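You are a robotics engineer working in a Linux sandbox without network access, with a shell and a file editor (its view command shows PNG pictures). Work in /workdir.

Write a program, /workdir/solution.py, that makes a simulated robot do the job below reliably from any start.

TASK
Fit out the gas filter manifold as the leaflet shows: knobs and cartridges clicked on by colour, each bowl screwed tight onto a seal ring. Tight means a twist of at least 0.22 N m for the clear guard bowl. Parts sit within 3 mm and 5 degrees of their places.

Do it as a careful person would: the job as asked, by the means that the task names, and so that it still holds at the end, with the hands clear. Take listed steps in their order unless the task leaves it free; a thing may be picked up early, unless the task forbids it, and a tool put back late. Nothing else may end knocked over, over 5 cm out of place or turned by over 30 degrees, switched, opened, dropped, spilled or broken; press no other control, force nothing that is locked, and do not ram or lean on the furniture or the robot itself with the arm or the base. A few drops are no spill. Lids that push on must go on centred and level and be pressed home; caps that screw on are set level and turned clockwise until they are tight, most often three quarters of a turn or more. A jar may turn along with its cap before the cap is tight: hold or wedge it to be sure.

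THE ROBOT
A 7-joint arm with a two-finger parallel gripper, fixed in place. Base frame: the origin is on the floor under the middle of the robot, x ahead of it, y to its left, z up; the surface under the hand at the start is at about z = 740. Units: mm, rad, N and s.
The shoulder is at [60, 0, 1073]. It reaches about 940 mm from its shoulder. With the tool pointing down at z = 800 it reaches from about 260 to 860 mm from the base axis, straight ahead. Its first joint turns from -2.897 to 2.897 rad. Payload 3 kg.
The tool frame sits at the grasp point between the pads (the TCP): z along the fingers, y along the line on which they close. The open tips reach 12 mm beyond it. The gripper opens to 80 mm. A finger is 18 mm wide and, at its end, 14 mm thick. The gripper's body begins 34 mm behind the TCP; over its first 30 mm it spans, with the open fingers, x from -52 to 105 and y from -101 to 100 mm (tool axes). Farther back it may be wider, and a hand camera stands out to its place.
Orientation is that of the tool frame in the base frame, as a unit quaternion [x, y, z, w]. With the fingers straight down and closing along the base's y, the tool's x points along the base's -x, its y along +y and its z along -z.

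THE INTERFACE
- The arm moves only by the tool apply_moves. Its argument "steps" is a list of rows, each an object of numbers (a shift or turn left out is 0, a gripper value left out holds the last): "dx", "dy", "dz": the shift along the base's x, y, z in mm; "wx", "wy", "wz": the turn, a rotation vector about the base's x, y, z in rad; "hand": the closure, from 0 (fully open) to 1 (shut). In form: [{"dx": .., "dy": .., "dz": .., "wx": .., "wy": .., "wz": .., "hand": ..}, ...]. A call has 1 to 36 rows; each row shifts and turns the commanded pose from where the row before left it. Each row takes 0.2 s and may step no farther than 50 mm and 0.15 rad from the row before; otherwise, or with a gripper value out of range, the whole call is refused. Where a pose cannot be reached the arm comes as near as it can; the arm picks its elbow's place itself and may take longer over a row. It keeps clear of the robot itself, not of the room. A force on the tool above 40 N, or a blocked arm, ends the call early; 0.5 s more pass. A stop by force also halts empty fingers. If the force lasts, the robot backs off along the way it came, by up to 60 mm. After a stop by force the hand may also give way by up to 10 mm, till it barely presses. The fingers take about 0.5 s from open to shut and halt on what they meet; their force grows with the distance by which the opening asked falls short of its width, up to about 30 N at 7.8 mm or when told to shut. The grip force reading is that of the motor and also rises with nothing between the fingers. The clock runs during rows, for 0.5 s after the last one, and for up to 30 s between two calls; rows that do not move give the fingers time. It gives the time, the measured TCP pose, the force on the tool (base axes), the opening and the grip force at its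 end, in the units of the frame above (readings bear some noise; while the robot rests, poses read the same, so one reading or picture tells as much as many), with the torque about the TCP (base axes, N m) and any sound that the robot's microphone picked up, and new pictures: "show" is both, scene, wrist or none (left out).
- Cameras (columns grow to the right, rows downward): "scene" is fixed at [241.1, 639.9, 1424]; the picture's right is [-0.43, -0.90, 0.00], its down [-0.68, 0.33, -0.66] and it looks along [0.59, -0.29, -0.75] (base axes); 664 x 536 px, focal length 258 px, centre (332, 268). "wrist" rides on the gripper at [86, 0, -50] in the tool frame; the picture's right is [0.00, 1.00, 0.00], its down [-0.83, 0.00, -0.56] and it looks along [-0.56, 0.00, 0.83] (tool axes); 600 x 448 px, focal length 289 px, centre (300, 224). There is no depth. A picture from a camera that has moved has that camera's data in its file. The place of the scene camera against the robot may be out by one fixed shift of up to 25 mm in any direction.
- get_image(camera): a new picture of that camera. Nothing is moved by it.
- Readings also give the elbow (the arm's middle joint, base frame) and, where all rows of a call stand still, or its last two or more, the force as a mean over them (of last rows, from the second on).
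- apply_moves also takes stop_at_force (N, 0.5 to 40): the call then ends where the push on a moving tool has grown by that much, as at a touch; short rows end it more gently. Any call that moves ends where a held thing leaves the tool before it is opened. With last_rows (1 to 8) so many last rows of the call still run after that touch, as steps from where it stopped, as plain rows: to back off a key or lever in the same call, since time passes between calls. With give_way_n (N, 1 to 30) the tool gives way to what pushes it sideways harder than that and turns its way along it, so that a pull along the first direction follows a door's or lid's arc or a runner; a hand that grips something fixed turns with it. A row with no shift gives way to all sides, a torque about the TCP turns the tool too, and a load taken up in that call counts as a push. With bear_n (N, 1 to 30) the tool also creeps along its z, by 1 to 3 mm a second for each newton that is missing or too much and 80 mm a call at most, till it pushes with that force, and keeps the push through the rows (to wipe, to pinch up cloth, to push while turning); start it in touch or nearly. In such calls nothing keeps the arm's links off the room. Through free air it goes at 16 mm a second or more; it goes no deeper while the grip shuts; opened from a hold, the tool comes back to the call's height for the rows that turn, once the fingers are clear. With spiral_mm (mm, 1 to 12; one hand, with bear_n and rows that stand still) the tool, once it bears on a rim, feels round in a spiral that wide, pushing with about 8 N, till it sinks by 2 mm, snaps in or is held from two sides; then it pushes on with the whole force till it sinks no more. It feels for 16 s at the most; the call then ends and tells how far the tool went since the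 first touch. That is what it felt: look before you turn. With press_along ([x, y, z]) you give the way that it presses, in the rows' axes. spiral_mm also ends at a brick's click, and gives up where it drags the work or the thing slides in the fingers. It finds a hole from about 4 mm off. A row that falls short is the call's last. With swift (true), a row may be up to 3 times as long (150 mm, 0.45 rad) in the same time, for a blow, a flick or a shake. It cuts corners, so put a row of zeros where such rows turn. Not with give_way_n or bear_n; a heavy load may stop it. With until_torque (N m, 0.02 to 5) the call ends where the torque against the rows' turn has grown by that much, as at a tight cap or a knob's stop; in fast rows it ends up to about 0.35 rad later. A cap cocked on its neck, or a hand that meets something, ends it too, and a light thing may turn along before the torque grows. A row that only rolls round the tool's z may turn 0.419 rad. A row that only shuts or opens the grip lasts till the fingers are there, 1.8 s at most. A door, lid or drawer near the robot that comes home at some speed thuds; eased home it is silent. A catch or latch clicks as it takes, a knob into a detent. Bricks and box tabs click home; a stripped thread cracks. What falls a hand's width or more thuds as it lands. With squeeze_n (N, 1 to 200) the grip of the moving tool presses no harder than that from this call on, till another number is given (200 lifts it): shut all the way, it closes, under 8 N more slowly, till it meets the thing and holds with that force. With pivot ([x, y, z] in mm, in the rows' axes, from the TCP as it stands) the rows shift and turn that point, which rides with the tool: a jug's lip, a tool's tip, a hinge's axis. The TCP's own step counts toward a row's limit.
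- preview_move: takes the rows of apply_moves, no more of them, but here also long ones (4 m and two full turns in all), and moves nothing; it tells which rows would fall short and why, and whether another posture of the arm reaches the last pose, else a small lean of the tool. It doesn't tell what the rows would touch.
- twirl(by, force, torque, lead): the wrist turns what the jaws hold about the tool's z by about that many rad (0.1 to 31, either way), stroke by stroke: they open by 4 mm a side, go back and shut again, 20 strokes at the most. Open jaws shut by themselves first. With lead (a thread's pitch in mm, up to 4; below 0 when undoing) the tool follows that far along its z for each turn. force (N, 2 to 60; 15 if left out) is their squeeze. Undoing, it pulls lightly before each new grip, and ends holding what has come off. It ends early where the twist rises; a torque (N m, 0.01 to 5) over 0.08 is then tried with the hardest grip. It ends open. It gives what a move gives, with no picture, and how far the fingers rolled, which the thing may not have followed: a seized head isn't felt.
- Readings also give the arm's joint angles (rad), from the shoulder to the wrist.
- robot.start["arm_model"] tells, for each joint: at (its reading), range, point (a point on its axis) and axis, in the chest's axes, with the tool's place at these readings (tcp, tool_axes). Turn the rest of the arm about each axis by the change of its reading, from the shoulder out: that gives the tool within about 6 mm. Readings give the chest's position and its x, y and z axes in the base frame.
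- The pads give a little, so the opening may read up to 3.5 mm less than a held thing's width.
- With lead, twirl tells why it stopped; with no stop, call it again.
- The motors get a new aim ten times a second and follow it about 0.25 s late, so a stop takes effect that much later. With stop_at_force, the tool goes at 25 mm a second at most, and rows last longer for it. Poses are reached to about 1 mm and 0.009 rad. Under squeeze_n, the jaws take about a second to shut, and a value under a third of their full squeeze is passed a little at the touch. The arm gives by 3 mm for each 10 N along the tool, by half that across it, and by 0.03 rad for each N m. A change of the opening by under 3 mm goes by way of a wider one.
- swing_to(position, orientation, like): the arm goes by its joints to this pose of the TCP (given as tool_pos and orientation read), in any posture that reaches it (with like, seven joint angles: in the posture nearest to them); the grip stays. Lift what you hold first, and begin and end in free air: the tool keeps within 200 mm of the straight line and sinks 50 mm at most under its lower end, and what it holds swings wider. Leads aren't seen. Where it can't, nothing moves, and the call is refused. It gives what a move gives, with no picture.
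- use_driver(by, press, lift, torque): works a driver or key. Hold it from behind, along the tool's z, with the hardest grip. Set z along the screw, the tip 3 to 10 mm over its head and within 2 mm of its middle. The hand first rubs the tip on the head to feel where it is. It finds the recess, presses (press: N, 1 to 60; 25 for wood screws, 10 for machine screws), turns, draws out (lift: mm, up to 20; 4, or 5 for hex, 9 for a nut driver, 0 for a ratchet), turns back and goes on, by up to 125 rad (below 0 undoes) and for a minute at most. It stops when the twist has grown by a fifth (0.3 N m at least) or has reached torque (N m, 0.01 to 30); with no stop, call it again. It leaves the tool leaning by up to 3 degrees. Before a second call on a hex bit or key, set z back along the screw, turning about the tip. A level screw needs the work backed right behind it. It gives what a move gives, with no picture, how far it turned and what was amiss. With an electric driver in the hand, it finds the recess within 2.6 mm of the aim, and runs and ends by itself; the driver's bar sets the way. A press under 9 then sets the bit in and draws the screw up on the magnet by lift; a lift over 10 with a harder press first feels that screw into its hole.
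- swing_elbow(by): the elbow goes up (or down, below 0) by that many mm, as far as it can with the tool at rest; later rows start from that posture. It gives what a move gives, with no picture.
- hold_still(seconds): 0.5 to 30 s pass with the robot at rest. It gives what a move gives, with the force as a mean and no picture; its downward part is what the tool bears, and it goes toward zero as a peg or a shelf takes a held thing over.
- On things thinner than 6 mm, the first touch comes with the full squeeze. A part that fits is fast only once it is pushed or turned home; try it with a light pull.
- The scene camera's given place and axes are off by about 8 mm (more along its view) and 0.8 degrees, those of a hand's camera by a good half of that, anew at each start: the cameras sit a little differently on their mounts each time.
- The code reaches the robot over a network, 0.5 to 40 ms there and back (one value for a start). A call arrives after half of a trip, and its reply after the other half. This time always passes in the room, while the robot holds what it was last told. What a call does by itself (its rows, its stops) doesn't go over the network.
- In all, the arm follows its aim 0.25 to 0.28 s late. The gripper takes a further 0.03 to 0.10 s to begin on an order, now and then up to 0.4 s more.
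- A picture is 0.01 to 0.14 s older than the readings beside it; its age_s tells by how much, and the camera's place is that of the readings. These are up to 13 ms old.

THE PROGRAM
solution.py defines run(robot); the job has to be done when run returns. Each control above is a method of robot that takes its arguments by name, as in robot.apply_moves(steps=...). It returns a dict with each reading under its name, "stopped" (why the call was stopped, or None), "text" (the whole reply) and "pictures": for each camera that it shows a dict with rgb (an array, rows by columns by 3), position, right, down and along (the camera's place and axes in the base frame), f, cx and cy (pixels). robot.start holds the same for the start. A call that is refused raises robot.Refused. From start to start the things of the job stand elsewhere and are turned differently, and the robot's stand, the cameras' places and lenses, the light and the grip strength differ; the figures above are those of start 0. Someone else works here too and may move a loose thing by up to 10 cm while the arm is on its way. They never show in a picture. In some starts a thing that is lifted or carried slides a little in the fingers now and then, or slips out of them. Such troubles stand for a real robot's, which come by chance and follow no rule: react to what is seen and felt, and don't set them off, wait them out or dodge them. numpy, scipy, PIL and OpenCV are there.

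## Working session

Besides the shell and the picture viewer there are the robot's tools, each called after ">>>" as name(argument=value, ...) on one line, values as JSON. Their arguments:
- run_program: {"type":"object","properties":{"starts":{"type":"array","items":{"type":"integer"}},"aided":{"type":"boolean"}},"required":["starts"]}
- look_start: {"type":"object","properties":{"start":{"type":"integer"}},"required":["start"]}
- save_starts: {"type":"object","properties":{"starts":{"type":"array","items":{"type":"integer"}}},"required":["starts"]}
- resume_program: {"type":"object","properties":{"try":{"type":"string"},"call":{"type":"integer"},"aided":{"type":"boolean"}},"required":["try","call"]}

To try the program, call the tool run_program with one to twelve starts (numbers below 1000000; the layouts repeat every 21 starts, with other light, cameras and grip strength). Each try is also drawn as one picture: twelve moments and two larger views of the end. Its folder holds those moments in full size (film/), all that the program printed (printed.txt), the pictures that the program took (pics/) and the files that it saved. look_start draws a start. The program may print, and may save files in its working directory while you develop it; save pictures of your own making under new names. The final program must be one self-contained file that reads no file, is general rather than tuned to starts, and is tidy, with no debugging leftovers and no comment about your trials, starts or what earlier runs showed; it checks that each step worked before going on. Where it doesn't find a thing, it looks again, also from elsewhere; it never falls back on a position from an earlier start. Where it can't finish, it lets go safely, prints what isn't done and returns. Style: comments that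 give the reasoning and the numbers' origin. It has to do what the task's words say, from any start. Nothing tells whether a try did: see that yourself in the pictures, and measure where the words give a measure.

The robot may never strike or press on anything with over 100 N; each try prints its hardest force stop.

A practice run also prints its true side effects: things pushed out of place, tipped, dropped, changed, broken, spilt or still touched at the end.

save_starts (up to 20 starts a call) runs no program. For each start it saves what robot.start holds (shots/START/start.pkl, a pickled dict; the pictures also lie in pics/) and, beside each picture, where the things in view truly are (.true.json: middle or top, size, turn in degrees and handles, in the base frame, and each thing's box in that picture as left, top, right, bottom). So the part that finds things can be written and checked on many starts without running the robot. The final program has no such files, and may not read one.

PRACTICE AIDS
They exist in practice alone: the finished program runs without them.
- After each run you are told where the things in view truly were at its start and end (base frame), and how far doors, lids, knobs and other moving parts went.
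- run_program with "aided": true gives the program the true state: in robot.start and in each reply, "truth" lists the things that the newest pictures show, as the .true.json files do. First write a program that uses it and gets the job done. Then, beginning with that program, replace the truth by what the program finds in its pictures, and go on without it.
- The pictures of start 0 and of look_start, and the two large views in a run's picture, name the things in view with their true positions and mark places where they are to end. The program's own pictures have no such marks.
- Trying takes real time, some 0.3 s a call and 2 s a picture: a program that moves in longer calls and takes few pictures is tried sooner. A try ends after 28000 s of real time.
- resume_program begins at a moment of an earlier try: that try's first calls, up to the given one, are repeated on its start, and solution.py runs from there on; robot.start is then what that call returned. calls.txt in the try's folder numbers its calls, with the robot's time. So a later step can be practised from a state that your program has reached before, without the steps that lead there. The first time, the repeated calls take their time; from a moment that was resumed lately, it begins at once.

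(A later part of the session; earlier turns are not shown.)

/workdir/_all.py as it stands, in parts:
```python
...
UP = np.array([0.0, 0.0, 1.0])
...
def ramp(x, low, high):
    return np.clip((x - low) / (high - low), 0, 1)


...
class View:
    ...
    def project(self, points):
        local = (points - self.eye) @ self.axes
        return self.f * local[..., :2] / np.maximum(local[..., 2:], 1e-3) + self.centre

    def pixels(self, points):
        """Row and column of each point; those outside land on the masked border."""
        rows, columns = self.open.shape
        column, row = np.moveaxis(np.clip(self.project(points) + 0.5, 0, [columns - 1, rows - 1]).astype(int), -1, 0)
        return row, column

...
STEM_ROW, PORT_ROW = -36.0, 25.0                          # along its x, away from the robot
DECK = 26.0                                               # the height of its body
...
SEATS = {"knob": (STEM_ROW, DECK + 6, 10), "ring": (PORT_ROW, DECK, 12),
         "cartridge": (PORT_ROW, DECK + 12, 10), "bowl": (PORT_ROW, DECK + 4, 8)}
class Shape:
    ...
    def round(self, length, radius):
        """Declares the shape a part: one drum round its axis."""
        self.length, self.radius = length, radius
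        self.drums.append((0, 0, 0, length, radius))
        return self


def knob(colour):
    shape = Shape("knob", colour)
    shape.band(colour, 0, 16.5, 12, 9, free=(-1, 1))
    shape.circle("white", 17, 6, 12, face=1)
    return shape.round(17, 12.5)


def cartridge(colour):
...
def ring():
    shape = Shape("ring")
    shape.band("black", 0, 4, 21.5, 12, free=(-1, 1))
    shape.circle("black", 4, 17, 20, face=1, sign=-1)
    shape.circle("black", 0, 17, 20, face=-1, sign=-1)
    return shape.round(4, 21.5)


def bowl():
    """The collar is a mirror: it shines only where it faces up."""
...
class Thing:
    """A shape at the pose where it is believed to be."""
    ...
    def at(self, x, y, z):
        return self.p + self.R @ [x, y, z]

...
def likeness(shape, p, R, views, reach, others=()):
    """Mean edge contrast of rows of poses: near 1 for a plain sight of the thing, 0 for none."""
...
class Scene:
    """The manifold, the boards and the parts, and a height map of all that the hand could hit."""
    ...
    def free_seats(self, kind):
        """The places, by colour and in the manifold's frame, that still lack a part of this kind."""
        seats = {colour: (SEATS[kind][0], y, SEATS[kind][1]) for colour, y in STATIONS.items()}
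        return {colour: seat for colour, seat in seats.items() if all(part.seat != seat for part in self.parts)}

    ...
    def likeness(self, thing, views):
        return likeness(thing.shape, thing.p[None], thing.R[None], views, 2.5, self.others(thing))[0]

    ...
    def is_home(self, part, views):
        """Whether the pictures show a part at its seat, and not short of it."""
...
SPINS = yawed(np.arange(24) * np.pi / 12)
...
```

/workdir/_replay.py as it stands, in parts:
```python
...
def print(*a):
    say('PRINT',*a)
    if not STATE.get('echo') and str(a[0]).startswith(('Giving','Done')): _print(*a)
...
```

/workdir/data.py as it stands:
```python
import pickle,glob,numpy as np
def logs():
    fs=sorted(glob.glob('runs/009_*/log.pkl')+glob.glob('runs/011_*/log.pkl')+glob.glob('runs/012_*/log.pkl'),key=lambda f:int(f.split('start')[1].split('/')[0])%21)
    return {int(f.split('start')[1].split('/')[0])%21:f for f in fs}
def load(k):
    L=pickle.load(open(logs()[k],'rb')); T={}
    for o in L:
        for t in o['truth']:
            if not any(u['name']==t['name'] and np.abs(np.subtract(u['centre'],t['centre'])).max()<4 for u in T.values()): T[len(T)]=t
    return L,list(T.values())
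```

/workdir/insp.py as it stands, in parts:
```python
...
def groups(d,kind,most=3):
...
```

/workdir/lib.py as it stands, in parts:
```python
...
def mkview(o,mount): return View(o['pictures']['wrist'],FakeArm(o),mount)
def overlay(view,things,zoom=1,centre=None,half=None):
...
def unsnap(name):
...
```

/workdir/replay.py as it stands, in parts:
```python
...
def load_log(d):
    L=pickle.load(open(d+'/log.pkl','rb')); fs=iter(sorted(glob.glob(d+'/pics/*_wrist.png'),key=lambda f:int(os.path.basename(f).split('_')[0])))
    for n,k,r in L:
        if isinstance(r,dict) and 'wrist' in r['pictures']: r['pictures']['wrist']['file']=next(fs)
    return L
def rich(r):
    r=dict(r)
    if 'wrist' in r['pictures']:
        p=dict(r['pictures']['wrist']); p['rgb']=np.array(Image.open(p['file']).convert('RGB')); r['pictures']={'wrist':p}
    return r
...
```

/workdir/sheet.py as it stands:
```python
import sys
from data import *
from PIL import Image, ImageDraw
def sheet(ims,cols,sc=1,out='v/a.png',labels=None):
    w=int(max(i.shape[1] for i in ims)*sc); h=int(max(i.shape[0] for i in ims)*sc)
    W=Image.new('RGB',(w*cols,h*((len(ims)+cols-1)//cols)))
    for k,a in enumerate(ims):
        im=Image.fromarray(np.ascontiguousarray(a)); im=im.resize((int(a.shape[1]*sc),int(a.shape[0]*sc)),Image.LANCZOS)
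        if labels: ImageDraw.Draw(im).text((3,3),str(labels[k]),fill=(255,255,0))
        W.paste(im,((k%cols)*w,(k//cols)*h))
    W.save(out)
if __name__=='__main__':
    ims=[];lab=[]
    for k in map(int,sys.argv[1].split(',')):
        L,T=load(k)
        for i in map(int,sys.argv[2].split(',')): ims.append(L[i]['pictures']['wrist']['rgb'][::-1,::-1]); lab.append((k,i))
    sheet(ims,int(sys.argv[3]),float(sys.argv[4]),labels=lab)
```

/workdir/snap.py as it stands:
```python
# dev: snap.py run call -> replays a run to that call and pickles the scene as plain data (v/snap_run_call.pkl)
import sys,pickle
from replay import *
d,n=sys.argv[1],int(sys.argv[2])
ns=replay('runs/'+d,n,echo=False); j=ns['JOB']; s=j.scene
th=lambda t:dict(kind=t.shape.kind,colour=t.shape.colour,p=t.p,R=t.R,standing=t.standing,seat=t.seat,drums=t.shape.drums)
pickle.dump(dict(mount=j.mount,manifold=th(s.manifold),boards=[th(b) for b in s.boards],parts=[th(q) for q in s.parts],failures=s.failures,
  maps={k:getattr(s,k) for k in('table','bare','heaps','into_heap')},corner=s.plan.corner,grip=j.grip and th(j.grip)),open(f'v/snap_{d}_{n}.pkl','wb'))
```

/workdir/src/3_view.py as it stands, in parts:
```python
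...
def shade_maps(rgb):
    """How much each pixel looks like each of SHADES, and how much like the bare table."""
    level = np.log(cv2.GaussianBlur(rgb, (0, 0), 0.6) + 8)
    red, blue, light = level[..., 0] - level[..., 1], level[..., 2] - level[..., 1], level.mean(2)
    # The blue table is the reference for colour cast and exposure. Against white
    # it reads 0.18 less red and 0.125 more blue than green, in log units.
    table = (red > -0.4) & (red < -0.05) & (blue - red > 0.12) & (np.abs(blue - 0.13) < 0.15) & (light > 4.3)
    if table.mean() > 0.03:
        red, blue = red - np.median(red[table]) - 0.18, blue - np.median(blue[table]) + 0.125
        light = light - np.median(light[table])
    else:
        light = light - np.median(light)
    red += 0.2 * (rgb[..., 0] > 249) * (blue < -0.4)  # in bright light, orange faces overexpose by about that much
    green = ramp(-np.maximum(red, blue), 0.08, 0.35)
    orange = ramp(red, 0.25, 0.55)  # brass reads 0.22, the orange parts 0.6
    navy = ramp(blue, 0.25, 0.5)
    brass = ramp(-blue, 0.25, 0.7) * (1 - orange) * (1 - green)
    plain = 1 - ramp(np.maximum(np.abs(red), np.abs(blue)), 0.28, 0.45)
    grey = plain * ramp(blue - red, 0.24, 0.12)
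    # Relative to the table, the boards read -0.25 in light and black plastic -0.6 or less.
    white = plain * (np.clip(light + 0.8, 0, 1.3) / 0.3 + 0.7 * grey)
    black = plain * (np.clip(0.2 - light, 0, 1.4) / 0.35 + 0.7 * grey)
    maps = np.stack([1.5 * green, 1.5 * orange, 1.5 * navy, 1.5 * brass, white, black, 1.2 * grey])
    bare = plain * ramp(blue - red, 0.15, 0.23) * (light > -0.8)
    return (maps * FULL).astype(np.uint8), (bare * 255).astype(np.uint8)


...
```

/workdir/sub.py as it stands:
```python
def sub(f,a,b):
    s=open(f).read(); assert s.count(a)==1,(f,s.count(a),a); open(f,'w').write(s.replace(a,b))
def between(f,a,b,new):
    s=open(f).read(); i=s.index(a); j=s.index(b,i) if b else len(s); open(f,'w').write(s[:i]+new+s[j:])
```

>>> run_program(starts=[117,118,119,120,121,122,123,124,125,106,108,113], aided=false)

```text
start 117: the program ran to its end; ended at 1187 s after 521 calls; force stops 0; side effects: none; picture: runs/023_start117/film.png
truly, at the start (base frame, mm): black seal ring middle [-8.0, 761.0, 760.0], turned -45.0 degrees; black seal ring middle [44.0, 709.0, 760.0], turned -45.0 degrees; black seal ring middle [96.0, 656.0, 760.0], turned -45.0 degrees; blue valve knob middle [498.0, 302.0, 758.0], turned -97.0 degrees; blue oil cartridge middle [560.0, 339.0, 797.0], turned 22.0 degrees; clear guard bowl middle [95.0, 827.0, 809.0], turned 88.0 degrees; orange valve knob middle [433.0, 316.0, 758.0], turned -37.0 degrees; orange water cartridge middle [683.0, 246.0, 787.0], turned 129.0 degrees; clear guard bowl middle [188.0, 839.0, 762.0], turned -43.0 degrees; green valve knob middle [593.0, 234.0, 758.0], turned 35.0 degrees; green oxygen cartridge middle [461.0, 365.0, 797.0], turned -51.0 degrees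; clear guard bowl middle [224.0, 740.0, 799.0], turned 120.0 degrees; cartridge board middle [515.0, 302.0, 749.0], turned -37.0 degrees
truly, at the end (base frame, mm): blue valve knob middle [231.0, 582.0, 781.0], turned -37.0 degrees; blue oil cartridge middle [274.0, 625.0, 826.0], turned 66.0 degrees; clear guard bowl middle [336.0, 562.0, 829.0], turned 73.0 degrees; orange valve knob middle [292.0, 519.0, 781.0], turned 97.0 degrees; orange water cartridge middle [336.0, 563.0, 826.0], turned 173.0 degrees; clear guard bowl middle [274.0, 625.0, 829.0], turned 93.0 degrees; green valve knob middle [354.0, 457.0, 781.0], turned 123.0 degrees; green oxygen cartridge middle [397.0, 500.0, 826.0], turned -37.0 degrees; clear guard bowl middle [398.0, 500.0, 829.0], turned 113.0 degrees; filter manifold middle [318.0, 545.0, 764.0], turned -45.0 degrees; gas filter leaflet middle [667.0, 612.0, 873.0], turned -55.0 degrees; cartridge board middle [515.0, 302.0, 749.0], turned -37.0 degrees; bowl board middle [71.0, 735.0, 751.0], turned -45.0 degrees
Done: all knobs, rings, cartridges and bowls are fitted.

start 118: the program ran to its end; ended at 1596 s after 746 calls; force stops 0; side effects: none; picture: runs/023_start118/film.png
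truly, at the start (base frame, mm): black seal ring middle [493.0, 659.0, 760.0], turned -98.0 degrees; black seal ring middle [483.0, 586.0, 760.0], turned -98.0 degrees; black seal ring middle [473.0, 512.0, 760.0], turned -98.0 degrees; blue valve knob middle [483.0, -23.0, 758.0], turned 110.0 degrees; blue oil cartridge middle [586.0, -24.0, 797.0], turned 134.0 degrees; clear guard bowl middle [533.0, 718.0, 799.0], turned -167.0 degrees; orange valve knob middle [391.0, 36.0, 748.0], turned 98.0 degrees; orange water cartridge middle [608.0, -216.0, 753.0], turned -176.0 degrees; clear guard bowl middle [626.0, 558.0, 799.0], turned 107.0 degrees; green valve knob middle [530.0, -169.0, 753.0], turned 173.0 degrees; green oxygen cartridge middle [534.0, 55.0, 797.0], turned 76.0 degrees; clear guard bowl middle [541.0, 513.0, 809.0], turned 12.0 degrees; filter manifold middle [560.0, 260.0, 764.0], turned -90.0 degrees
truly, at the end (base frame, mm): blue valve knob middle [523.0, 348.0, 781.0], turned 125.0 degrees; blue oil cartridge middle [585.0, 348.0, 826.0], turned 164.0 degrees; clear guard bowl middle [584.0, 348.0, 829.0], turned -86.0 degrees; orange valve knob middle [523.0, 260.0, 781.0], turned 128.0 degrees; orange water cartridge middle [584.0, 261.0, 826.0], turned -25.0 degrees; clear guard bowl middle [584.0, 260.0, 829.0], turned 85.0 degrees; green valve knob middle [523.0, 172.0, 781.0], turned 123.0 degrees; green oxygen cartridge middle [585.0, 172.0, 826.0], turned 92.0 degrees; clear guard bowl middle [584.0, 172.0, 829.0], turned -48.0 degrees; filter manifold middle [559.0, 260.0, 764.0], turned -90.0 degrees; cartridge board middle [522.0, -48.0, 749.0], turned -87.0 degrees; bowl board middle [520.0, 580.0, 751.0], turned -98.0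 degrees; gas filter leaflet middle [941.0, 39.0, 873.0], turned -80.0 degrees
Done: all knobs, rings, cartridges and bowls are fitted.

start 119: the program ran to its end; ended at 1066 s after 451 calls; force stops 0; side effects: none; picture: runs/023_start119/film.png
truly, at the start (base frame, mm): black seal ring middle [68.0, 666.0, 760.0], turned -44.0 degrees; black seal ring middle [121.0, 614.0, 760.0], turned -44.0 degrees; black seal ring middle [174.0, 562.0, 760.0], turned -44.0 degrees; blue valve knob middle [567.0, 195.0, 758.0], turned 107.0 degrees; blue oil cartridge middle [648.0, 311.0, 787.0], turned -13.0 degrees; clear guard bowl middle [158.0, 820.0, 799.0], turned 9.0 degrees; orange valve knob middle [478.0, 171.0, 748.0], turned -26.0 degrees; orange water cartridge middle [700.0, 174.0, 797.0], turned -60.0 degrees; clear guard bowl middle [230.0, 720.0, 799.0], turned -67.0 degrees; green valve knob middle [569.0, 107.0, 758.0], turned -155.0 degrees; green oxygen cartridge middle [535.0, 279.0, 797.0], turned -86.0 degrees; clear guard bowl middle [228.0, 609.0, 809.0], turned -172.0 degrees; cartridge board middle [584.0, 204.0, 749.0], turned -47.0 degrees
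truly, at the end (base frame, mm): blue valve knob middle [301.0, 511.0, 781.0], turned 136.0 degrees; blue oil cartridge middle [345.0, 554.0, 826.0], turned 17.0 degrees; clear guard bowl middle [345.0, 554.0, 829.0], turned 1.0 degrees; orange valve knob middle [363.0, 448.0, 781.0], turned -12.0 degrees; orange water cartridge middle [407.0, 491.0, 826.0], turned -17.0 degrees; clear guard bowl middle [406.0, 491.0, 829.0], turned -83.0 degrees; green valve knob middle [425.0, 386.0, 781.0], turned -125.0 degrees; green oxygen cartridge middle [468.0, 429.0, 826.0], turned -72.0 degrees; clear guard bowl middle [468.0, 429.0, 829.0], turned 146.0 degrees; filter manifold middle [389.0, 474.0, 764.0], turned -45.0 degrees; cartridge board middle [584.0, 204.0, 749.0], turned -47.0 degrees; bowl board middle [147.0, 641.0, 751.0], turned -44.0 degrees; gas filter leaflet middle [801.0, 598.0, 873.0], turned -38.0 degrees
Done: all knobs, rings, cartridges and bowls are fitted.

start 120: the program ran to its end; ended at 1347 s after 588 calls; force stops 0; side effects: none; picture: runs/023_start120/film.png
truly, at the start (base frame, mm): black seal ring middle [75.0, 715.0, 760.0], turned -44.0 degrees; black seal ring middle [128.0, 663.0, 760.0], turned -44.0 degrees; black seal ring middle [180.0, 611.0, 760.0], turned -44.0 degrees; blue valve knob middle [548.0, 194.0, 754.0], turned -27.0 degrees; blue oil cartridge middle [660.0, 273.0, 797.0], turned -128.0 degrees; clear guard bowl middle [153.0, 857.0, 799.0], turned 162.0 degrees; orange valve knob middle [493.0, 221.0, 752.0], turned -37.0 degrees; orange water cartridge middle [760.0, 183.0, 787.0], turned 64.0 degrees; clear guard bowl middle [265.0, 806.0, 761.0], turned 129.0 degrees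; green valve knob middle [663.0, 161.0, 758.0], turned 59.0 degrees; green oxygen cartridge middle [543.0, 335.0, 797.0], turned 46.0 degrees; clear guard bowl middle [254.0, 642.0, 809.0], turned 121.0 degrees; bowl board middle [154.0, 690.0, 751.0], turned -44.0 degrees
truly, at the end (base frame, mm): blue valve knob middle [337.0, 548.0, 781.0], turned 16.0 degrees; blue oil cartridge middle [381.0, 592.0, 826.0], turned -100.0 degrees; clear guard bowl middle [442.0, 528.0, 829.0], turned -124.0 degrees; orange valve knob middle [399.0, 485.0, 781.0], turned 135.0 degrees; orange water cartridge middle [442.0, 528.0, 826.0], turned 108.0 degrees; clear guard bowl middle [381.0, 591.0, 829.0], turned -23.0 degrees; green valve knob middle [460.0, 422.0, 781.0], turned 103.0 degrees; green oxygen cartridge middle [504.0, 466.0, 826.0], turned 59.0 degrees; clear guard bowl middle [504.0, 465.0, 829.0], turned 65.0 degrees; filter manifold middle [424.0, 511.0, 764.0], turned -46.0 degrees; cartridge board middle [615.0, 262.0, 749.0], turned -45.0 degrees; gas filter leaflet middle [789.0, 541.0, 873.0], turned -37.0 degrees; bowl board middle [154.0, 690.0, 751.0], turned -44.0 degrees
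Done: all knobs, rings, cartridges and bowls are fitted.

start 121: the program ran to its end; ended at 1018 s after 413 calls; force stops 0; side effects: none; picture: runs/023_start121/film.png
truly, at the start (base frame, mm): black seal ring middle [508.0, 598.0, 760.0], turned -84.0 degrees; black seal ring middle [515.0, 524.0, 760.0], turned -84.0 degrees; black seal ring middle [523.0, 451.0, 760.0], turned -84.0 degrees; blue valve knob middle [549.0, -56.0, 758.0], turned 78.0 degrees; blue oil cartridge middle [708.0, -90.0, 787.0], turned 52.0 degrees; clear guard bowl middle [716.0, 557.0, 799.0], turned -157.0 degrees; orange valve knob middle [483.0, -2.0, 758.0], turned 131.0 degrees; orange water cartridge middle [688.0, -214.0, 787.0], turned -36.0 degrees; clear guard bowl middle [686.0, 490.0, 799.0], turned -172.0 degrees; green valve knob middle [520.0, -199.0, 758.0], turned 65.0 degrees; green oxygen cartridge middle [701.0, 5.0, 787.0], turned -103.0 degrees; clear guard bowl middle [607.0, 460.0, 809.0], turned -84.0 degrees; cartridge board middle [544.0, -103.0, 749.0], turned -84.0 degrees
truly, at the end (base frame, mm): blue valve knob middle [575.0, 297.0, 781.0], turned 107.0 degrees; blue oil cartridge middle [636.0, 298.0, 826.0], turned 98.0 degrees; clear guard bowl middle [636.0, 298.0, 829.0], turned 46.0 degrees; orange valve knob middle [575.0, 209.0, 781.0], turned 147.0 degrees; orange water cartridge middle [637.0, 210.0, 826.0], turned -5.0 degrees; clear guard bowl middle [636.0, 210.0, 829.0], turned 158.0 degrees; green valve knob middle [576.0, 121.0, 781.0], turned 111.0 degrees; green oxygen cartridge middle [637.0, 122.0, 826.0], turned -87.0 degrees; clear guard bowl middle [637.0, 122.0, 829.0], turned -123.0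 degrees; filter manifold middle [611.0, 209.0, 764.0], turned -90.0 degrees; cartridge board middle [544.0, -103.0, 749.0], turned -84.0 degrees; gas filter leaflet middle [991.0, -12.0, 873.0], turned -86.0 degrees; bowl board middle [553.0, 528.0, 751.0], turned -84.0 degrees
Done: all knobs, rings, cartridges and bowls are fitted.

start 122: the program ran to its end; ended at 1218 s after 536 calls; force stops 0; side effects: none; picture: runs/023_start122/film.png
truly, at the start (base frame, mm): black seal ring middle [60.0, 691.0, 760.0], turned -43.0 degrees; black seal ring middle [113.0, 640.0, 760.0], turned -43.0 degrees; black seal ring middle [167.0, 590.0, 760.0], turned -43.0 degrees; blue valve knob middle [489.0, 157.0, 748.0], turned -34.0 degrees; blue oil cartridge middle [675.0, 258.0, 797.0], turned 169.0 degrees; clear guard bowl middle [66.0, 784.0, 799.0], turned -77.0 degrees; orange valve knob middle [448.0, 211.0, 748.0], turned 127.0 degrees; orange water cartridge middle [685.0, 186.0, 797.0], turned -154.0 degrees; clear guard bowl middle [214.0, 826.0, 761.0], turned 140.0 degrees; green valve knob middle [661.0, 81.0, 748.0], turned -70.0 degrees; green oxygen cartridge middle [578.0, 286.0, 797.0], turned 143.0 degrees; clear guard bowl middle [259.0, 744.0, 799.0], turned 56.0 degrees; filter manifold middle [389.0, 474.0, 764.0], turned -45.0 degrees; cartridge board middle [590.0, 229.0, 749.0], turned -44.0 degrees; gas filter leaflet middle [770.0, 541.0, 873.0], turned -44.0 degrees; bowl board middle [139.0, 668.0, 751.0], turned -43.0 degrees
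truly, at the end (base frame, mm): blue valve knob middle [301.0, 509.0, 781.0], turned 10.0 degrees; blue oil cartridge middle [344.0, 553.0, 826.0], turned -161.0 degrees; clear guard bowl middle [406.0, 490.0, 829.0], turned -100.0 degrees; orange valve knob middle [363.0, 447.0, 781.0], turned 141.0 degrees; orange water cartridge middle [406.0, 491.0, 826.0], turned -109.0 degrees; clear guard bowl middle [344.0, 553.0, 829.0], turned -91.0 degrees; green valve knob middle [425.0, 385.0, 781.0], turned 34.0 degrees; green oxygen cartridge middle [469.0, 429.0, 826.0], turned 157.0 degrees; clear guard bowl middle [469.0, 428.0, 829.0], turned 27.0 degrees; filter manifold middle [389.0, 473.0, 764.0], turned -45.0 degrees; cartridge board middle [590.0, 229.0, 749.0], turned -44.0 degrees; gas filter leaflet middle [770.0, 541.0, 873.0], turned -44.0 degrees; bowl board middle [139.0, 668.0, 751.0], turned -43.0 degrees
truly, parts that move: white sample mailer right front ear turns from 90 (shut) to 0 (open) degrees: -0 at the start, -0 to -0 on the way, -0 at the end; white sample mailer left front ear turns from 90 (shut) to 0 (open) degrees: -0 at the start, -0 to -0 on the way, -0 at the end; white sample mailer front wall turns from 90 (shut) to 0 (open) degrees: 0 at the start, 0 to 0 on the way, 0 at the end
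Done: all knobs, rings, cartridges and bowls are fitted.

start 123: the program ran to its end; ended at 1057 s after 433 calls; force stops 0; side effects: none; picture: runs/023_start123/film.png
truly, at the start (base frame, mm): black seal ring middle [482.0, 644.0, 760.0], turned -90.0 degrees; black seal ring middle [482.0, 570.0, 760.0], turned -90.0 degrees; black seal ring middle [482.0, 496.0, 760.0], turned -90.0 degrees; blue valve knob middle [453.0, -42.0, 758.0], turned -80.0 degrees; blue oil cartridge middle [536.0, -28.0, 797.0], turned -80.0 degrees; clear guard bowl middle [651.0, 692.0, 799.0], turned -128.0 degrees; orange valve knob middle [439.0, 2.0, 758.0], turned 155.0 degrees; orange water cartridge middle [659.0, -72.0, 787.0], turned 144.0 degrees; clear guard bowl middle [632.0, 617.0, 799.0], turned 58.0 degrees; green valve knob middle [544.0, -190.0, 748.0], turned 106.0 degrees; green oxygen cartridge middle [659.0, -14.0, 787.0], turned -5.0 degrees; clear guard bowl middle [658.0, 489.0, 799.0], turned 94.0 degrees; cartridge board middle [491.0, -35.0, 749.0], turned -80.0 degrees
truly, at the end (base frame, mm): blue valve knob middle [524.0, 347.0, 781.0], turned 68.0 degrees; blue oil cartridge middle [585.0, 347.0, 826.0], turned -51.0 degrees; clear guard bowl middle [585.0, 347.0, 829.0], turned 67.0 degrees; orange valve knob middle [524.0, 259.0, 781.0], turned -131.0 degrees; orange water cartridge middle [585.0, 259.0, 826.0], turned 173.0 degrees; clear guard bowl middle [585.0, 259.0, 829.0], turned 72.0 degrees; green valve knob middle [523.0, 171.0, 781.0], turned 135.0 degrees; green oxygen cartridge middle [585.0, 171.0, 826.0], turned 53.0 degrees; clear guard bowl middle [584.0, 171.0, 829.0], turned 49.0 degrees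; filter manifold middle [560.0, 259.0, 764.0], turned -90.0 degrees; cartridge board middle [491.0, -35.0, 749.0], turned -80.0 degrees; gas filter leaflet middle [891.0, 24.0, 873.0], turned -84.0 degrees; bowl board middle [520.0, 570.0, 751.0], turned -90.0 degrees
Done: all knobs, rings, cartridges and bowls are fitted.

start 124: the program ran to its end; ended at 1169 s after 772 calls; force stops 0; side effects: none; picture: runs/023_start124/film.png
truly, at the start (base frame, mm): black seal ring middle [-13.0, 759.0, 760.0], turned -44.0 degrees; black seal ring middle [40.0, 707.0, 760.0], turned -44.0 degrees; black seal ring middle [93.0, 655.0, 760.0], turned -44.0 degrees; blue valve knob middle [482.0, 312.0, 758.0], turned 10.0 degrees; blue oil cartridge middle [597.0, 361.0, 753.0], turned 133.0 degrees; clear guard bowl middle [146.0, 844.0, 799.0], turned -172.0 degrees; orange valve knob middle [394.0, 294.0, 758.0], turned -15.0 degrees; orange water cartridge middle [667.0, 231.0, 787.0], turned 46.0 degrees; clear guard bowl middle [90.0, 745.0, 809.0], turned 139.0 degrees; green valve knob middle [480.0, 193.0, 758.0], turned 115.0 degrees; green oxygen cartridge middle [554.0, 433.0, 787.0], turned -123.0 degrees; clear guard bowl middle [250.0, 778.0, 761.0], turned -47.0 degrees; cartridge board middle [491.0, 270.0, 749.0], turned -50.0 degrees
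truly, at the end (base frame, mm): black seal ring middle [-13.0, 759.0, 760.0], turned -44.0 degrees; black seal ring middle [40.0, 707.0, 760.0], turned -44.0 degrees; black seal ring middle [93.0, 655.0, 760.0], turned -44.0 degrees; blue valve knob middle [230.0, 581.0, 781.0], turned 56.0 degrees; blue oil cartridge middle [597.0, 361.0, 753.0], turned 133.0 degrees; clear guard bowl middle [146.0, 844.0, 799.0], turned -172.0 degrees; orange valve knob middle [293.0, 519.0, 781.0], turned 0.0 degrees; orange water cartridge middle [667.0, 231.0, 787.0], turned 46.0 degrees; clear guard bowl middle [90.0, 745.0, 809.0], turned 139.0 degrees; green valve knob middle [355.0, 457.0, 781.0], turned 130.0 degrees; green oxygen cartridge middle [554.0, 433.0, 787.0], turned -123.0 degrees; clear guard bowl middle [250.0, 778.0, 761.0], turned -47.0 degrees; filter manifold middle [318.0, 544.0, 764.0], turned -45.0 degrees; cartridge board middle [491.0, 270.0, 749.0], turned -50.0 degrees; gas filter leaflet middle [715.0, 670.0, 873.0], turned -42.0 degrees; bowl board middle [67.0, 734.0, 751.0], turned -44.0 degrees
Giving up: the tries at the knobs are used up.

start 125: the program ran to its end; ended at 1193 s after 507 calls; force stops 0; side effects: none; picture: runs/023_start125/film.png
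truly, at the start (base frame, mm): black seal ring middle [504.0, 605.0, 760.0], turned -79.0 degrees; black seal ring middle [518.0, 533.0, 760.0], turned -79.0 degrees; black seal ring middle [532.0, 460.0, 760.0], turned -79.0 degrees; blue valve knob middle [593.0, -77.0, 758.0], turned 66.0 degrees; blue oil cartridge middle [686.0, -71.0, 787.0], turned 149.0 degrees; clear guard bowl middle [708.0, 615.0, 799.0], turned -44.0 degrees; orange valve knob middle [552.0, -30.0, 758.0], turned 56.0 degrees; orange water cartridge middle [692.0, -140.0, 787.0], turned -166.0 degrees; clear guard bowl middle [588.0, 527.0, 809.0], turned 162.0 degrees; green valve knob middle [583.0, -242.0, 748.0], turned 109.0 degrees; green oxygen cartridge middle [669.0, -5.0, 787.0], turned -6.0 degrees; clear guard bowl middle [712.0, 398.0, 799.0], turned -178.0 degrees; filter manifold middle [610.0, 210.0, 764.0], turned -90.0 degrees; cartridge board middle [566.0, -96.0, 749.0], turned -92.0 degrees
truly, at the end (base frame, mm): blue valve knob middle [573.0, 299.0, 781.0], turned 110.0 degrees; blue oil cartridge middle [634.0, 298.0, 826.0], turned -152.0 degrees; clear guard bowl middle [634.0, 298.0, 829.0], turned -114.0 degrees; orange valve knob middle [573.0, 211.0, 781.0], turned 85.0 degrees; orange water cartridge middle [634.0, 210.0, 826.0], turned -137.0 degrees; clear guard bowl middle [633.0, 122.0, 829.0], turned 105.0 degrees; green valve knob middle [572.0, 123.0, 781.0], turned -177.0 degrees; green oxygen cartridge middle [633.0, 123.0, 826.0], turned 22.0 degrees; clear guard bowl middle [634.0, 210.0, 829.0], turned -170.0 degrees; filter manifold middle [609.0, 210.0, 764.0], turned -90.0 degrees; gas filter leaflet middle [867.0, -3.0, 873.0],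 turned -101.0 degrees; cartridge board middle [566.0, -96.0, 749.0], turned -92.0 degrees
Done: all knobs, rings, cartridges and bowls are fitted.

start 106: the program ran to its end; ended at 1098 s after 473 calls; force stops 0; side effects: none; picture: runs/023_start106/film.png
truly, at the start (base frame, mm): black seal ring middle [462.0, 444.0, 760.0], turned -93.0 degrees; blue valve knob middle [482.0, -100.0, 758.0], turned -90.0 degrees; blue oil cartridge middle [528.0, -75.0, 797.0], turned 35.0 degrees; clear guard bowl middle [545.0, 571.0, 809.0], turned 23.0 degrees; orange valve knob middle [478.0, 4.0, 758.0], turned 25.0 degrees; orange water cartridge middle [528.0, -246.0, 787.0], turned 114.0 degrees; clear guard bowl middle [635.0, 466.0, 799.0], turned 5.0 degrees; green valve knob middle [440.0, -156.0, 758.0], turned -173.0 degrees; green oxygen cartridge middle [665.0, -58.0, 787.0], turned -44.0 degrees; clear guard bowl middle [545.0, 440.0, 809.0], turned -93.0 degrees; cartridge board middle [520.0, -100.0, 749.0], turned -90.0 degrees; filter manifold middle [560.0, 210.0, 764.0], turned -90.0 degrees
truly, at the end (base frame, mm): blue valve knob middle [523.0, 298.0, 781.0], turned -31.0 degrees; blue oil cartridge middle [584.0, 298.0, 826.0], turned 71.0 degrees; clear guard bowl middle [584.0, 298.0, 829.0], turned -1.0 degrees; orange valve knob middle [523.0, 210.0, 781.0], turned 69.0 degrees; orange water cartridge middle [584.0, 210.0, 826.0], turned 158.0 degrees; clear guard bowl middle [584.0, 210.0, 829.0], turned -55.0 degrees; green valve knob middle [522.0, 122.0, 781.0], turned 175.0 degrees; green oxygen cartridge middle [583.0, 122.0, 826.0], turned -29.0 degrees; clear guard bowl middle [583.0, 122.0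, 829.0], turned -149.0 degrees; filter manifold middle [559.0, 210.0, 764.0], turned -90.0 degrees; cartridge board middle [520.0, -100.0, 749.0], turned -90.0 degrees; gas filter leaflet middle [910.0, 14.0, 873.0], turned -79.0 degrees; bowl board middle [504.0, 516.0, 751.0], turned -93.0 degrees
Done: all knobs, rings, cartridges and bowls are fitted.

start 108: the program ran to its end; ended at 1240 s after 538 calls; force stops 0; side effects: none; picture: runs/023_start108/film.png
truly, at the start (base frame, mm): black seal ring middle [482.0, 544.0, 760.0], turned -90.0 degrees; black seal ring middle [482.0, 470.0, 760.0], turned -90.0 degrees; black seal ring middle [482.0, 396.0, 760.0], turned -90.0 degrees; blue valve knob middle [486.0, -128.0, 758.0], turned 77.0 degrees; blue oil cartridge middle [628.0, -112.0, 787.0], turned 97.0 degrees; clear guard bowl middle [658.0, 547.0, 799.0], turned -5.0 degrees; orange valve knob middle [425.0, -88.0, 754.0], turned 155.0 degrees; orange water cartridge middle [545.0, -182.0, 797.0], turned -73.0 degrees; clear guard bowl middle [683.0, 490.0, 761.0], turned -88.0 degrees; green valve knob middle [518.0, -291.0, 748.0], turned 167.0 degrees; green oxygen cartridge middle [569.0, -49.0, 797.0], turned 160.0 degrees; clear guard bowl middle [602.0, 408.0, 809.0], turned -94.0 degrees; cartridge board middle [520.0, -150.0, 749.0], turned -90.0 degrees
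truly, at the end (base frame, mm): blue valve knob middle [526.0, 248.0, 781.0], turned 16.0 degrees; blue oil cartridge middle [587.0, 247.0, 825.0], turned 141.0 degrees; clear guard bowl middle [585.0, 159.0, 829.0], turned 9.0 degrees; orange valve knob middle [524.0, 160.0, 781.0], turned -143.0 degrees; orange water cartridge middle [586.0, 159.0, 826.0], turned -43.0 degrees; clear guard bowl middle [587.0, 247.0, 829.0], turned 76.0 degrees; green valve knob middle [523.0, 72.0, 781.0], turned 61.0 degrees; green oxygen cartridge middle [584.0, 71.0, 825.0], turned 174.0 degrees; clear guard bowl middle [584.0, 71.0, 829.0], turned -141.0 degrees; filter manifold middle [560.0, 159.0, 764.0], turned -91.0 degrees; cartridge board middle [520.0, -150.0, 749.0], turned -90.0 degrees; gas filter leaflet middle [868.0, -66.0, 873.0], turned -100.0 degrees; bowl board middle [520.0, 470.0, 751.0], turned -90.0 degrees
Done: all knobs, rings, cartridges and bowls are fitted.

start 113: the program ran to its end; ended at 1267 s after 557 calls; force stops 0; side effects: none; picture: runs/023_start113/film.png
truly, at the start (base frame, mm): black seal ring middle [45.0, 707.0, 760.0], turned -47.0 degrees; black seal ring middle [95.0, 653.0, 760.0], turned -47.0 degrees; black seal ring middle [146.0, 600.0, 760.0], turned -47.0 degrees; blue valve knob middle [530.0, 238.0, 758.0], turned 73.0 degrees; blue oil cartridge middle [621.0, 280.0, 797.0], turned 149.0 degrees; clear guard bowl middle [90.0, 783.0, 809.0], turned 43.0 degrees; orange valve knob middle [403.0, 267.0, 753.0], turned 151.0 degrees; orange water cartridge middle [691.0, 275.0, 787.0], turned -105.0 degrees; clear guard bowl middle [191.0, 795.0, 799.0], turned 145.0 degrees; green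 valve knob middle [595.0, 140.0, 748.0], turned -149.0 degrees; green oxygen cartridge middle [522.0, 474.0, 753.0], turned -39.0 degrees; clear guard bowl middle [194.0, 653.0, 809.0], turned 27.0 degrees; cartridge board middle [544.0, 262.0, 749.0], turned -45.0 degrees
truly, at the end (base frame, mm): blue valve knob middle [265.0, 545.0, 781.0], turned 117.0 degrees; blue oil cartridge middle [309.0, 588.0, 826.0], turned 179.0 degrees; clear guard bowl middle [371.0, 526.0, 829.0], turned 21.0 degrees; orange valve knob middle [328.0, 482.0, 781.0], turned -164.0 degrees; orange water cartridge middle [371.0, 526.0, 825.0], turned -75.0 degrees; clear guard bowl middle [309.0, 588.0, 829.0], turned 145.0 degrees; green valve knob middle [390.0, 420.0, 781.0], turned -59.0 degrees; green oxygen cartridge middle [433.0, 463.0, 826.0], turned 3.0 degrees; clear guard bowl middle [433.0, 463.0, 829.0], turned 20.0 degrees; filter manifold middle [353.0, 508.0, 764.0], turned -45.0 degrees; cartridge board middle [544.0, 262.0, 749.0], turned -45.0 degrees; gas filter leaflet middle [720.0, 548.0, 873.0], turned -45.0 degrees; bowl board middle [123.0, 680.0, 751.0], turned -47.0 degrees
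Done: all knobs, rings, cartridges and bowls are fitted.
```

```bash
cd /workdir; cut -c1-170 runs/023_start124/notes.txt | sed -n 1,120p
```

```text
[  13     16] swing
[  24     28] calibration shares [89.0, 75.0, 81.0, 83.0, 93.0]
[  32     37] swing
[  52     60]   like green cartridge 0.72
[  52     60]   like orange cartridge 0.61
[  52     60]   like blue cartridge 0.90
[  52     60]   like green knob 0.99
[  52     60]   like orange knob 0.75
[  52     60]   like blue knob 1.00
[  52     60]   like ring 0.85
[  52     60]   like ring 0.79
[  52     60]   like ring 0.71
[  52     60]   like bowl 0.81
[  52     60]   like bowl 0.64
[  52     60]   like bowl 0.72
[  52     60] SURVEY 12 mount [0.1, 1.6, 2.7] [-5.7, 1.3, -7.0] ['blue cartridge:91', 'bowl:91']
[  52     60] PICK orange knob [-124.0, -230.0, 18.0] slant 0 [0.0, 0.0, 15.0] R445 out0.0 sd0.0 roll0.1
[  56     97]   like orange knob 0.98
[  56     97]   flip knob 1 home 0.98 short 0.74
[  58    102]   like orange knob 0.94
[  63    110]  gripped w 23.90 grip [-0.0, -0.0, 15.2]
[  63    110] GOAL seat [-36.0, 0.0, 40.0] 0
[  66    117]   held orange knob w 23.90 slide 3.50
[  66    117]   manifold moved [0.2, 0.4, 0.0] share [74.0, 73.0]
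[  69    121]   held orange knob w 23.90 slide 0.00
[  69    121]   manifold moved [-0.0, 0.0, 0.0] share [60.0, 59.0]
[  75    127]   insert miss [-0.1, 0.6, 0.6]
[  76    131] heard snap
[  76    131] stop apply_moves stopped in row 18: the force on the tool changed by as much as was ask [-0.4, 0.9, -2.0] z 787.20
[  76    131]   above 3.50 tips 2.72
[  78    134] SEATED orange knob
[  78    134] PICK green knob [-136.0, -362.0, 18.0] slant 0 [0.0, 0.0, 15.0] R462 out0.0 sd0.0 roll0.1
[  83    142]   like green knob 1.00
[  83    142]   flip knob 1 home 1.00 short 0.79
[  85    148]   like green knob 1.00
[  89    155]  gripped w 24.00 grip [-0.5, 0.0, 14.6]
[  89    155] GOAL seat [-36.0, -88.0, 40.0] 0
[  92    163]   held green knob w 24.00 slide 0.00
[  92    163]   manifold moved [-0.5, 0.1, 0.0] share [85.0, 85.0]
[  95    166]   held green knob w 24.00 slide 0.00
[  95    166]   manifold moved [0.3, -0.0, 0.0] share [75.0, 75.0]
[  97    169]   insert miss [-0.3, 0.3, 0.5]
[  98    174] heard snap
[  98    174] stop apply_moves stopped in row 22: the force on the tool changed by as much as was ask [-0.1, -0.4, 0.6] z 786.60
[  98    174]   above 0.00 tips 2.20
[ 100    177] SEATED green knob
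[ 100    177] PICK blue knob [-50.0, -280.0, 18.0] slant 0 [0.0, 0.0, 18.5] R525 out0.0 sd0.0 roll-0.1
[ 105    184]   like blue knob 1.00
[ 105    184]   flip knob 1 home 1.00 short 0.79
[ 107    190]   like blue knob 1.00
[ 110    197]  gripped w 23.40 grip [-0.5, -0.0, 18.4]
[ 110    197] GOAL seat [-36.0, 88.0, 40.0] 0
[ 114    206]   held blue knob w 23.40 slide 0.00
[ 114    206]   manifold moved [0.3, -0.3, 0.0] share [80.0, 80.0]
[ 116    209]   held blue knob w 23.40 slide 0.00
[ 116    209]   manifold moved [-0.1, 0.0, 0.0] share [77.0, 77.0]
[ 122    216]   insert miss [0.7, 0.0, 1.1]
[ 123    221] heard snap
[ 123    221] stop apply_moves stopped in row 22: the force on the tool changed by as much as was ask [0.5, 0.6, -2.7] z 790.10
[ 123    221]   above -0.30 tips 5.73
[ 125    224] SEATED blue knob
[ 138    239]   manifold moved [-0.2, -0.4, 0.0] share [70.0, 70.0]
[ 138    239] INSPECT knob 4 True [0.35, 0.64, 0.42]
[ 138    239] INSPECT knob 4 False [0.35, 0.39, 0.28]
[ 138    239] HUNT [-36.0, 0.0, 40.0] ['orange knob']
[ 167    277] swing
[ 178    289]   like ring 0.88
[ 178    289]   like ring 0.82
[ 178    289]   like bowl 0.64
[ 188    307] swing
[ 190    309]   like orange knob 0.56
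[ 197    322] swing
[ 205    329]   like ring 0.86
[ 205    329]   like bowl 0.80
[ 205    329]   like bowl 0.64
[ 205    329]   like bowl 0.71
[ 217    349]   like green cartridge 0.73
[ 217    349]   like blue cartridge 0.92
[ 229    368]   like ring 0.74
[ 229    368]   like ring 0.81
[ 229    368]   like bowl 0.62
[ 236    384] swing
[ 244    392]   like orange cartridge 0.67
[ 248    402] swing
[ 253    406]   like ring 0.64
[ 253    406]   like ring 0.79
[ 253    406]   like bowl 0.87
[ 253    406]   like bowl 0.57
[ 257    415] swing
[ 268    426]   like green cartridge 0.63
[ 268    426]   like orange cartridge 0.56
[ 268    426]   like blue cartridge 0.90
[ 268    426]  found bowl [118.0, 213.0, 22.0] False missing 1
[ 268    426] PRINT Trying again: the orange knob does not sit right.
[ 275    440] swing
[ 283    449]   manifold moved [-0.1, -0.0, 0.0] share [78.0, 78.0]
[ 283    449] INSPECT knob 4 True [0.36, 0.65, 0.41]
[ 283    449] INSPECT knob 4 True [0.43, 0.63, 0.38]
[ 283    449] HUNT [0.0, 0.0, 0.0] ['orange knob']
[ 295    465]   like orange knob 0.48
[ 315    491] swing
[ 323    499]   like ring 0.82
[ 323    499]   like bowl 0.79
[ 323    499]   like bowl 0.67
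[ 323    499]   like bowl 0.68
[ 335    518]   like green cartridge 0.70
[ 335    518]   like blue cartridge 0.92
[ 345    537] swing
[ 351    549] swing
[ 362    561]   like ring 0.85
[ 362    561]   like ring 0.76
[ 362    561]   like bowl 0.60
[ 362    561]   like orange knob 0.58
[ 368    571]   like ring 0.79
[ 368    571]   like ring 0.84
[ 368    571]   like bowl 0.73
[ 368    571]   like bowl 0.63
[ 368    571]   like orange knob 0.57
[ 372    581] swing
[ 383    592]   like green cartridge 0.63
```

```bash
cd /workdir && for s in 117 118 119 120 121 122 123 125 106 108 113; do echo "== $s"; grep "PRINT\|ASKEW\|pop\|thud\|crack\|REFUSED\|FEEL" runs/023_start$s/notes.txt | grep -v "PRINT Done" | cut -c1-150; done; cat runs/023_*/notes.txt | grep INSPECT | grep -v ring | python3 -c "
import sys,re,collections
D=collections.defaultdict(list)
for l in sys.stdin:
    k=l.split('INSPECT')[1].split()[0]; h=eval(l[l.rindex('['):]); D[k].append(round(100*(h[1]-max(h[0],h[2]))))
for k,v in D.items(): print(k,len(v),sorted(v)[:25])"
```

```text
== 117
[ 125    228] FEEL
[ 391    770] FEEL
== 118
[  80    135] FEEL
[ 221    419] PRINT Trying again: the arm was stopped on its way (stopped in row 11: the held thing left the tool; the commanded pose is now the measu
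[ 235    437] PRINT Trying again: the ring is not in the fingers.
[ 262    477] PRINT Trying again: the ring does not sit right.
[ 288    521]   held ring w 42.00 slide -4.94 ASKEW [1.5, 0.4, -4.9] 13
[ 288    521] PRINT Trying again: the ring has gone askew in the fingers.
[ 527    950] PRINT Trying again: the orange cartridge is not in the fingers.
== 119
== 120
== 121
[ 329    592] FEEL
== 122
[ 103    176] FEEL
== 123
== 125
[ 442    970] PRINT Trying again: the manifold was not where it had been.
[ 468   1026] PRINT Trying again: the manifold was not where it had been.
[ 477   1048] FEEL
== 106
[  58    102] PRINT Trying again: the arm was stopped on its way (stopped in row 7: the held thing left the tool; the commanded pose is now the measur
[  69    116] PRINT Trying again: the green knob is not in the fingers.
[ 271    470] PRINT Trying again: the arm was stopped on its way (stopped in row 10: the held thing left the tool; the commanded pose is now the measu
[ 285    485] PRINT Trying again: the blue cartridge is not in the fingers.
== 108
[  77    136] FEEL
== 113
knob 189 [4, 16, 16, 17, 17, 17, 17, 17, 17, 17, 17, 17, 17, 17, 17, 17, 17, 18, 18, 18, 18, 18, 18, 18, 18]
cartridge 35 [15, 17, 20, 20, 20, 21, 21, 21, 22, 22, 22, 22, 22, 22, 22, 23, 23, 23, 23, 24, 25, 25, 26, 27, 27]
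bowl 33 [18, 18, 19, 19, 19, 19, 20, 20, 20, 21, 21, 21, 22, 22, 22, 23, 23, 23, 23, 23, 23, 23, 23, 24, 24]
```

```bash
cd /workdir && export OMP_NUM_THREADS=1; python3 snap.py 023_start124 138 && cat > t_x.py <<'EOF'
from lib import *
from replay import load_log,rich
S,mount=unsnap('023_start124_138'); L=load_log('runs/023_start124')
V=[mkview(rich(L[i][2]),mount) for i in range(126,139) if isinstance(L[i][2],dict) and 'wrist' in L[i][2]['pictures']]
M=S.manifold
q=Thing(knob('orange'),M.at(STEM_ROW,0,DECK+6),M.R)
for dz in (-6,-3,0,3,6):
    print(dz,[round(float(likeness(q.shape,(q.p+dz*UP)[None],q.R[None],[v],2)[0]),2) for v in V])
ims=[overlay(v,[q],5,q.middle,30) for v in V]
for v in V:
    c=v.project(q.middle).astype(int); m=v.maps[1][c[1]-30:c[1]+30,c[0]-30:c[0]+30][::-1,::-1]
    ims.append(cv2.resize(np.dstack([np.uint8(np.clip(m*4.,0,255))]*3),None,fx=5,fy=5,interpolation=cv2.INTER_NEAREST))
    P=M.at(STEM_ROW,0,DECK+22.5)+9*SPINS[:,0]; px=v.pixels(P); B=M.at(PORT_ROW,0,DECK+12)+10*SPINS[:,0]; B2=M.at(PORT_ROW,0,DECK+6)-16*M.R[:,0]
    print(np.median(v.rgb[px],0),'brass',np.median(v.rgb[v.pixels(B)],0),v.rgb[v.pixels(B2)],'table',np.median(v.rgb[v.bare>200],0))
sheet(ims,4,1)
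EOF
python3 t_x.py
```

```text
-6 [0.32, 0.33, 0.22, 0.29]
-3 [0.38, 0.43, 0.27, 0.24]
0 [0.4, 0.44, 0.29, 0.19]
3 [0.35, 0.42, 0.28, 0.13]
6 [0.19, 0.26, 0.27, 0.1]
[255. 193. 111.] brass [194.5 148.5  56. ] [155 105  51] table [159. 175. 182.]
[255.  186.5 107. ] brass [252.5 214.5  99.5] [141  96  34] table [148. 164. 170.]
[255. 199. 115.] brass [214.5 163.5  58.5] [188 154 107] table [159. 177. 183.]
[255.  236.5 175. ] brass [251.  202.   77.5] [254 252 186] table [169. 188. 195.]
```

View /workdir/v/a.png

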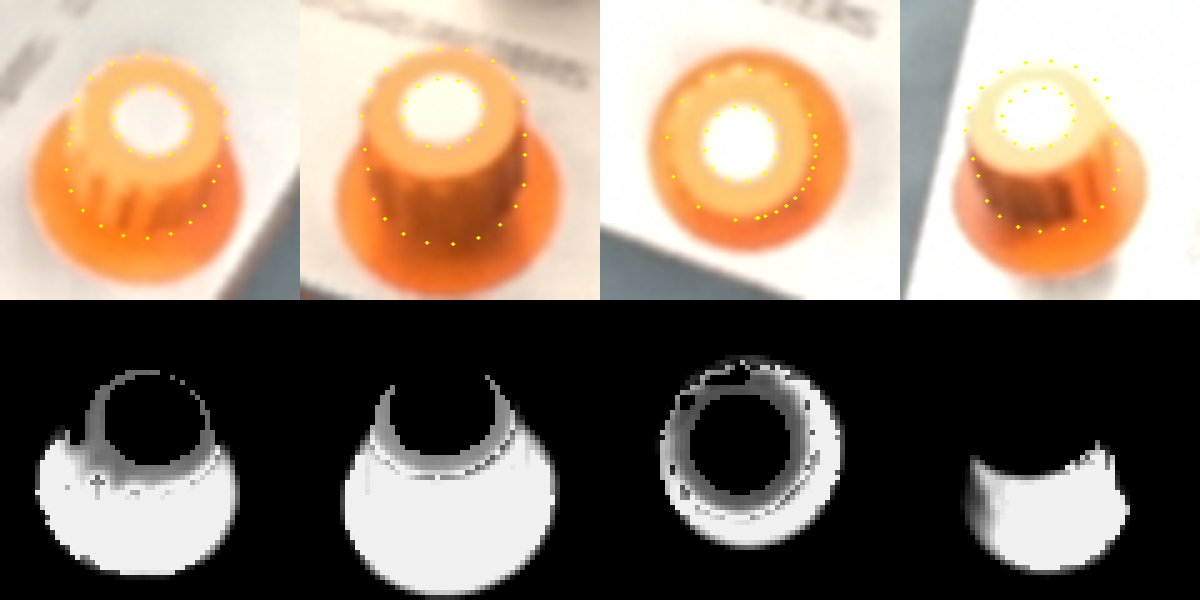

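```bash
cd /workdir && export OMP_NUM_THREADS=1; python3 - <<'EOF'
from sub import *
V='src/3_view.py'
sub(V,'''    red += 0.2 * (rgb[..., 0] > 249) * (blue < -0.4)  # in bright light, orange faces overexpose by about that much
''','')
sub(V,'''    plain = 1 - ramp(np.maximum(np.abs(red), np.abs(blue)), 0.28, 0.45)
''','''    # In bright light the red of an orange face is cut off, and only its lack of blue still tells.
    orange = np.maximum(orange, ramp(rgb[..., 0], 235, 250) * ramp(-blue, 0.1, 0.3))
    plain = (1 - ramp(np.maximum(np.abs(red), np.abs(blue)), 0.28, 0.45)) * (1 - orange)
''')
EOF
python3 t_x.py | head -5
cat > t_insp6.py <<'EOF'
# margins of is_home in brightened, blurred pictures; also for empty seats
import insp
from insp import *
mk={'knob':knob,'cartridge':cartridge,'bowl':lambda c:bowl(),'ring':lambda c:ring()}
_l=likeness; H=[]
def likeness(*a):
    r=_l(*a); H.append(r.max()); return r
import lib; lib.likeness=likeness
LEVEL=float(sys.argv[2])
def bright(v):
    if LEVEL:
        g=LEVEL/np.median(v.rgb[v.bare>200][:,1]); im=cv2.GaussianBlur(np.float32(v.rgb)*g*[1.05,1,0.95],(0,0),0.9)
        v.rgb=np.uint8(np.clip(im,0,255)); v.maps,v.bare=shade_maps(np.float32(v.rgb))
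for d in sorted(glob.glob('runs/021_*')+glob.glob('runs/020_start5*'))[int(sys.argv[1])::2]:
    res=[]
    for i,kind in enumerate(SEATS):
        n,V,M,T=list(groups(d,kind,9))[-1]
        for v in V: bright(v)
        S=Scene(M,None)
        for k in list(SEATS)[:i+1]:
            for c,s in S.free_seats(k).items(): S.parts.append(Thing(mk[k](c),M.at(*s),M.R,s))
        out=''
        tests=[q for q in S.parts if q.shape.kind==kind]
        if kind=='ring': tests+=[Thing(cartridge(c),M.at(*s),M.R,s) for c,s in S.free_seats('cartridge').items()]
        for q in tests:
            H.clear(); r=S.is_home(q,V); out+=(f'{100*(H[1]-max(H[0],H[2])):3.0f}' if H else '  Y' if r else '  -')
        res.append(out)
    print(d[5:],' | '.join(res))
EOF
for l in 0 185; do echo level $l; python3 t_insp6.py 0 $l > v/o0.txt & python3 t_insp6.py 1 $l > v/o1.txt; wait; cat v/o0.txt v/o1.txt; done
```

```text
-6 [0.35, 0.29, 0.41, 0.4]
-3 [0.6, 0.58, 0.44, 0.43]
0 [0.64, 0.68, 0.44, 0.46]
3 [0.67, 0.6, 0.46, 0.35]
6 [0.35, 0.33, 0.48, 0.18]
level 0
020_start55  23 25 23 |   Y  Y  Y  0 -1 -2 |  19 32 16 |  22 25 25
021_start43  25 29 20 |   Y  Y  Y -1 -0 -1 |  19 29 25 |  21 21 20
021_start46  27 29 31 |   Y  Y  Y  1  1 -0 |  23 30 31 |  24 22 23
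021_start53  26 27 21 |   Y  Y  Y  0 -1 -1 |  23 29 24 |  23 25 27
021_start59  23 23 23 |   Y  Y  Y -0  1 -1 |  15 27 18 |  19 20 21
020_start57  27 28 29 |   Y  Y  Y -0  1 -0 |  22 30 30 |  23 24 21
021_start44  25 28 21 |   Y  Y  Y  2 -1 -0 |  21 27 19 |  20 24 27
021_start49  24 24 23 |   Y  Y  Y -1 -0 -4 |  22 31 21 |  24 24 26
021_start54  24 27 27 |   Y  Y  Y  0 -1 -2 |  22 25 22 |  16 20 23
021_start60  24 26 18 |   Y  Y  Y -0 -2 -2 |  16 26 13 |  20 24 24
level 185
020_start55  23 25 20 |   Y  Y  Y -0 -2 -1 |  19 25 11 |  21 23 25
021_start43  25 30 18 |   Y  Y  Y -1 -0 -1 |  18 22 21 |  21 21 19
021_start46  26 28 26 |   Y  Y  Y  0  0 -1 |  23 22 30 |  21 23 21
021_start53  26 25 19 |   Y  Y  Y  1 -2 -1 |  23 22 22 |  22 23 27
021_start59  25 24 23 |   Y  Y  Y -1 -1 -1 |  15 21 16 |  18 19 20
020_start57  29 28 25 |   Y  Y  Y -1 -1  0 |  21 20 29 |  23 24 20
021_start44  28 27 19 |   Y  Y  Y  1 -1 -0 |  19 24 14 |  19 25 26
021_start49  27 23 22 |   Y  Y  Y -1 -2 -5 |  20 27 16 |  24 24 25
021_start54  26 27 23 |   Y  Y  Y  0 -1 -2 |  21 21 18 |  17 20 22
021_start60  25 25 15 |   Y  Y  Y -0 -3 -2 |  16 23 10 |  18 23 23
```

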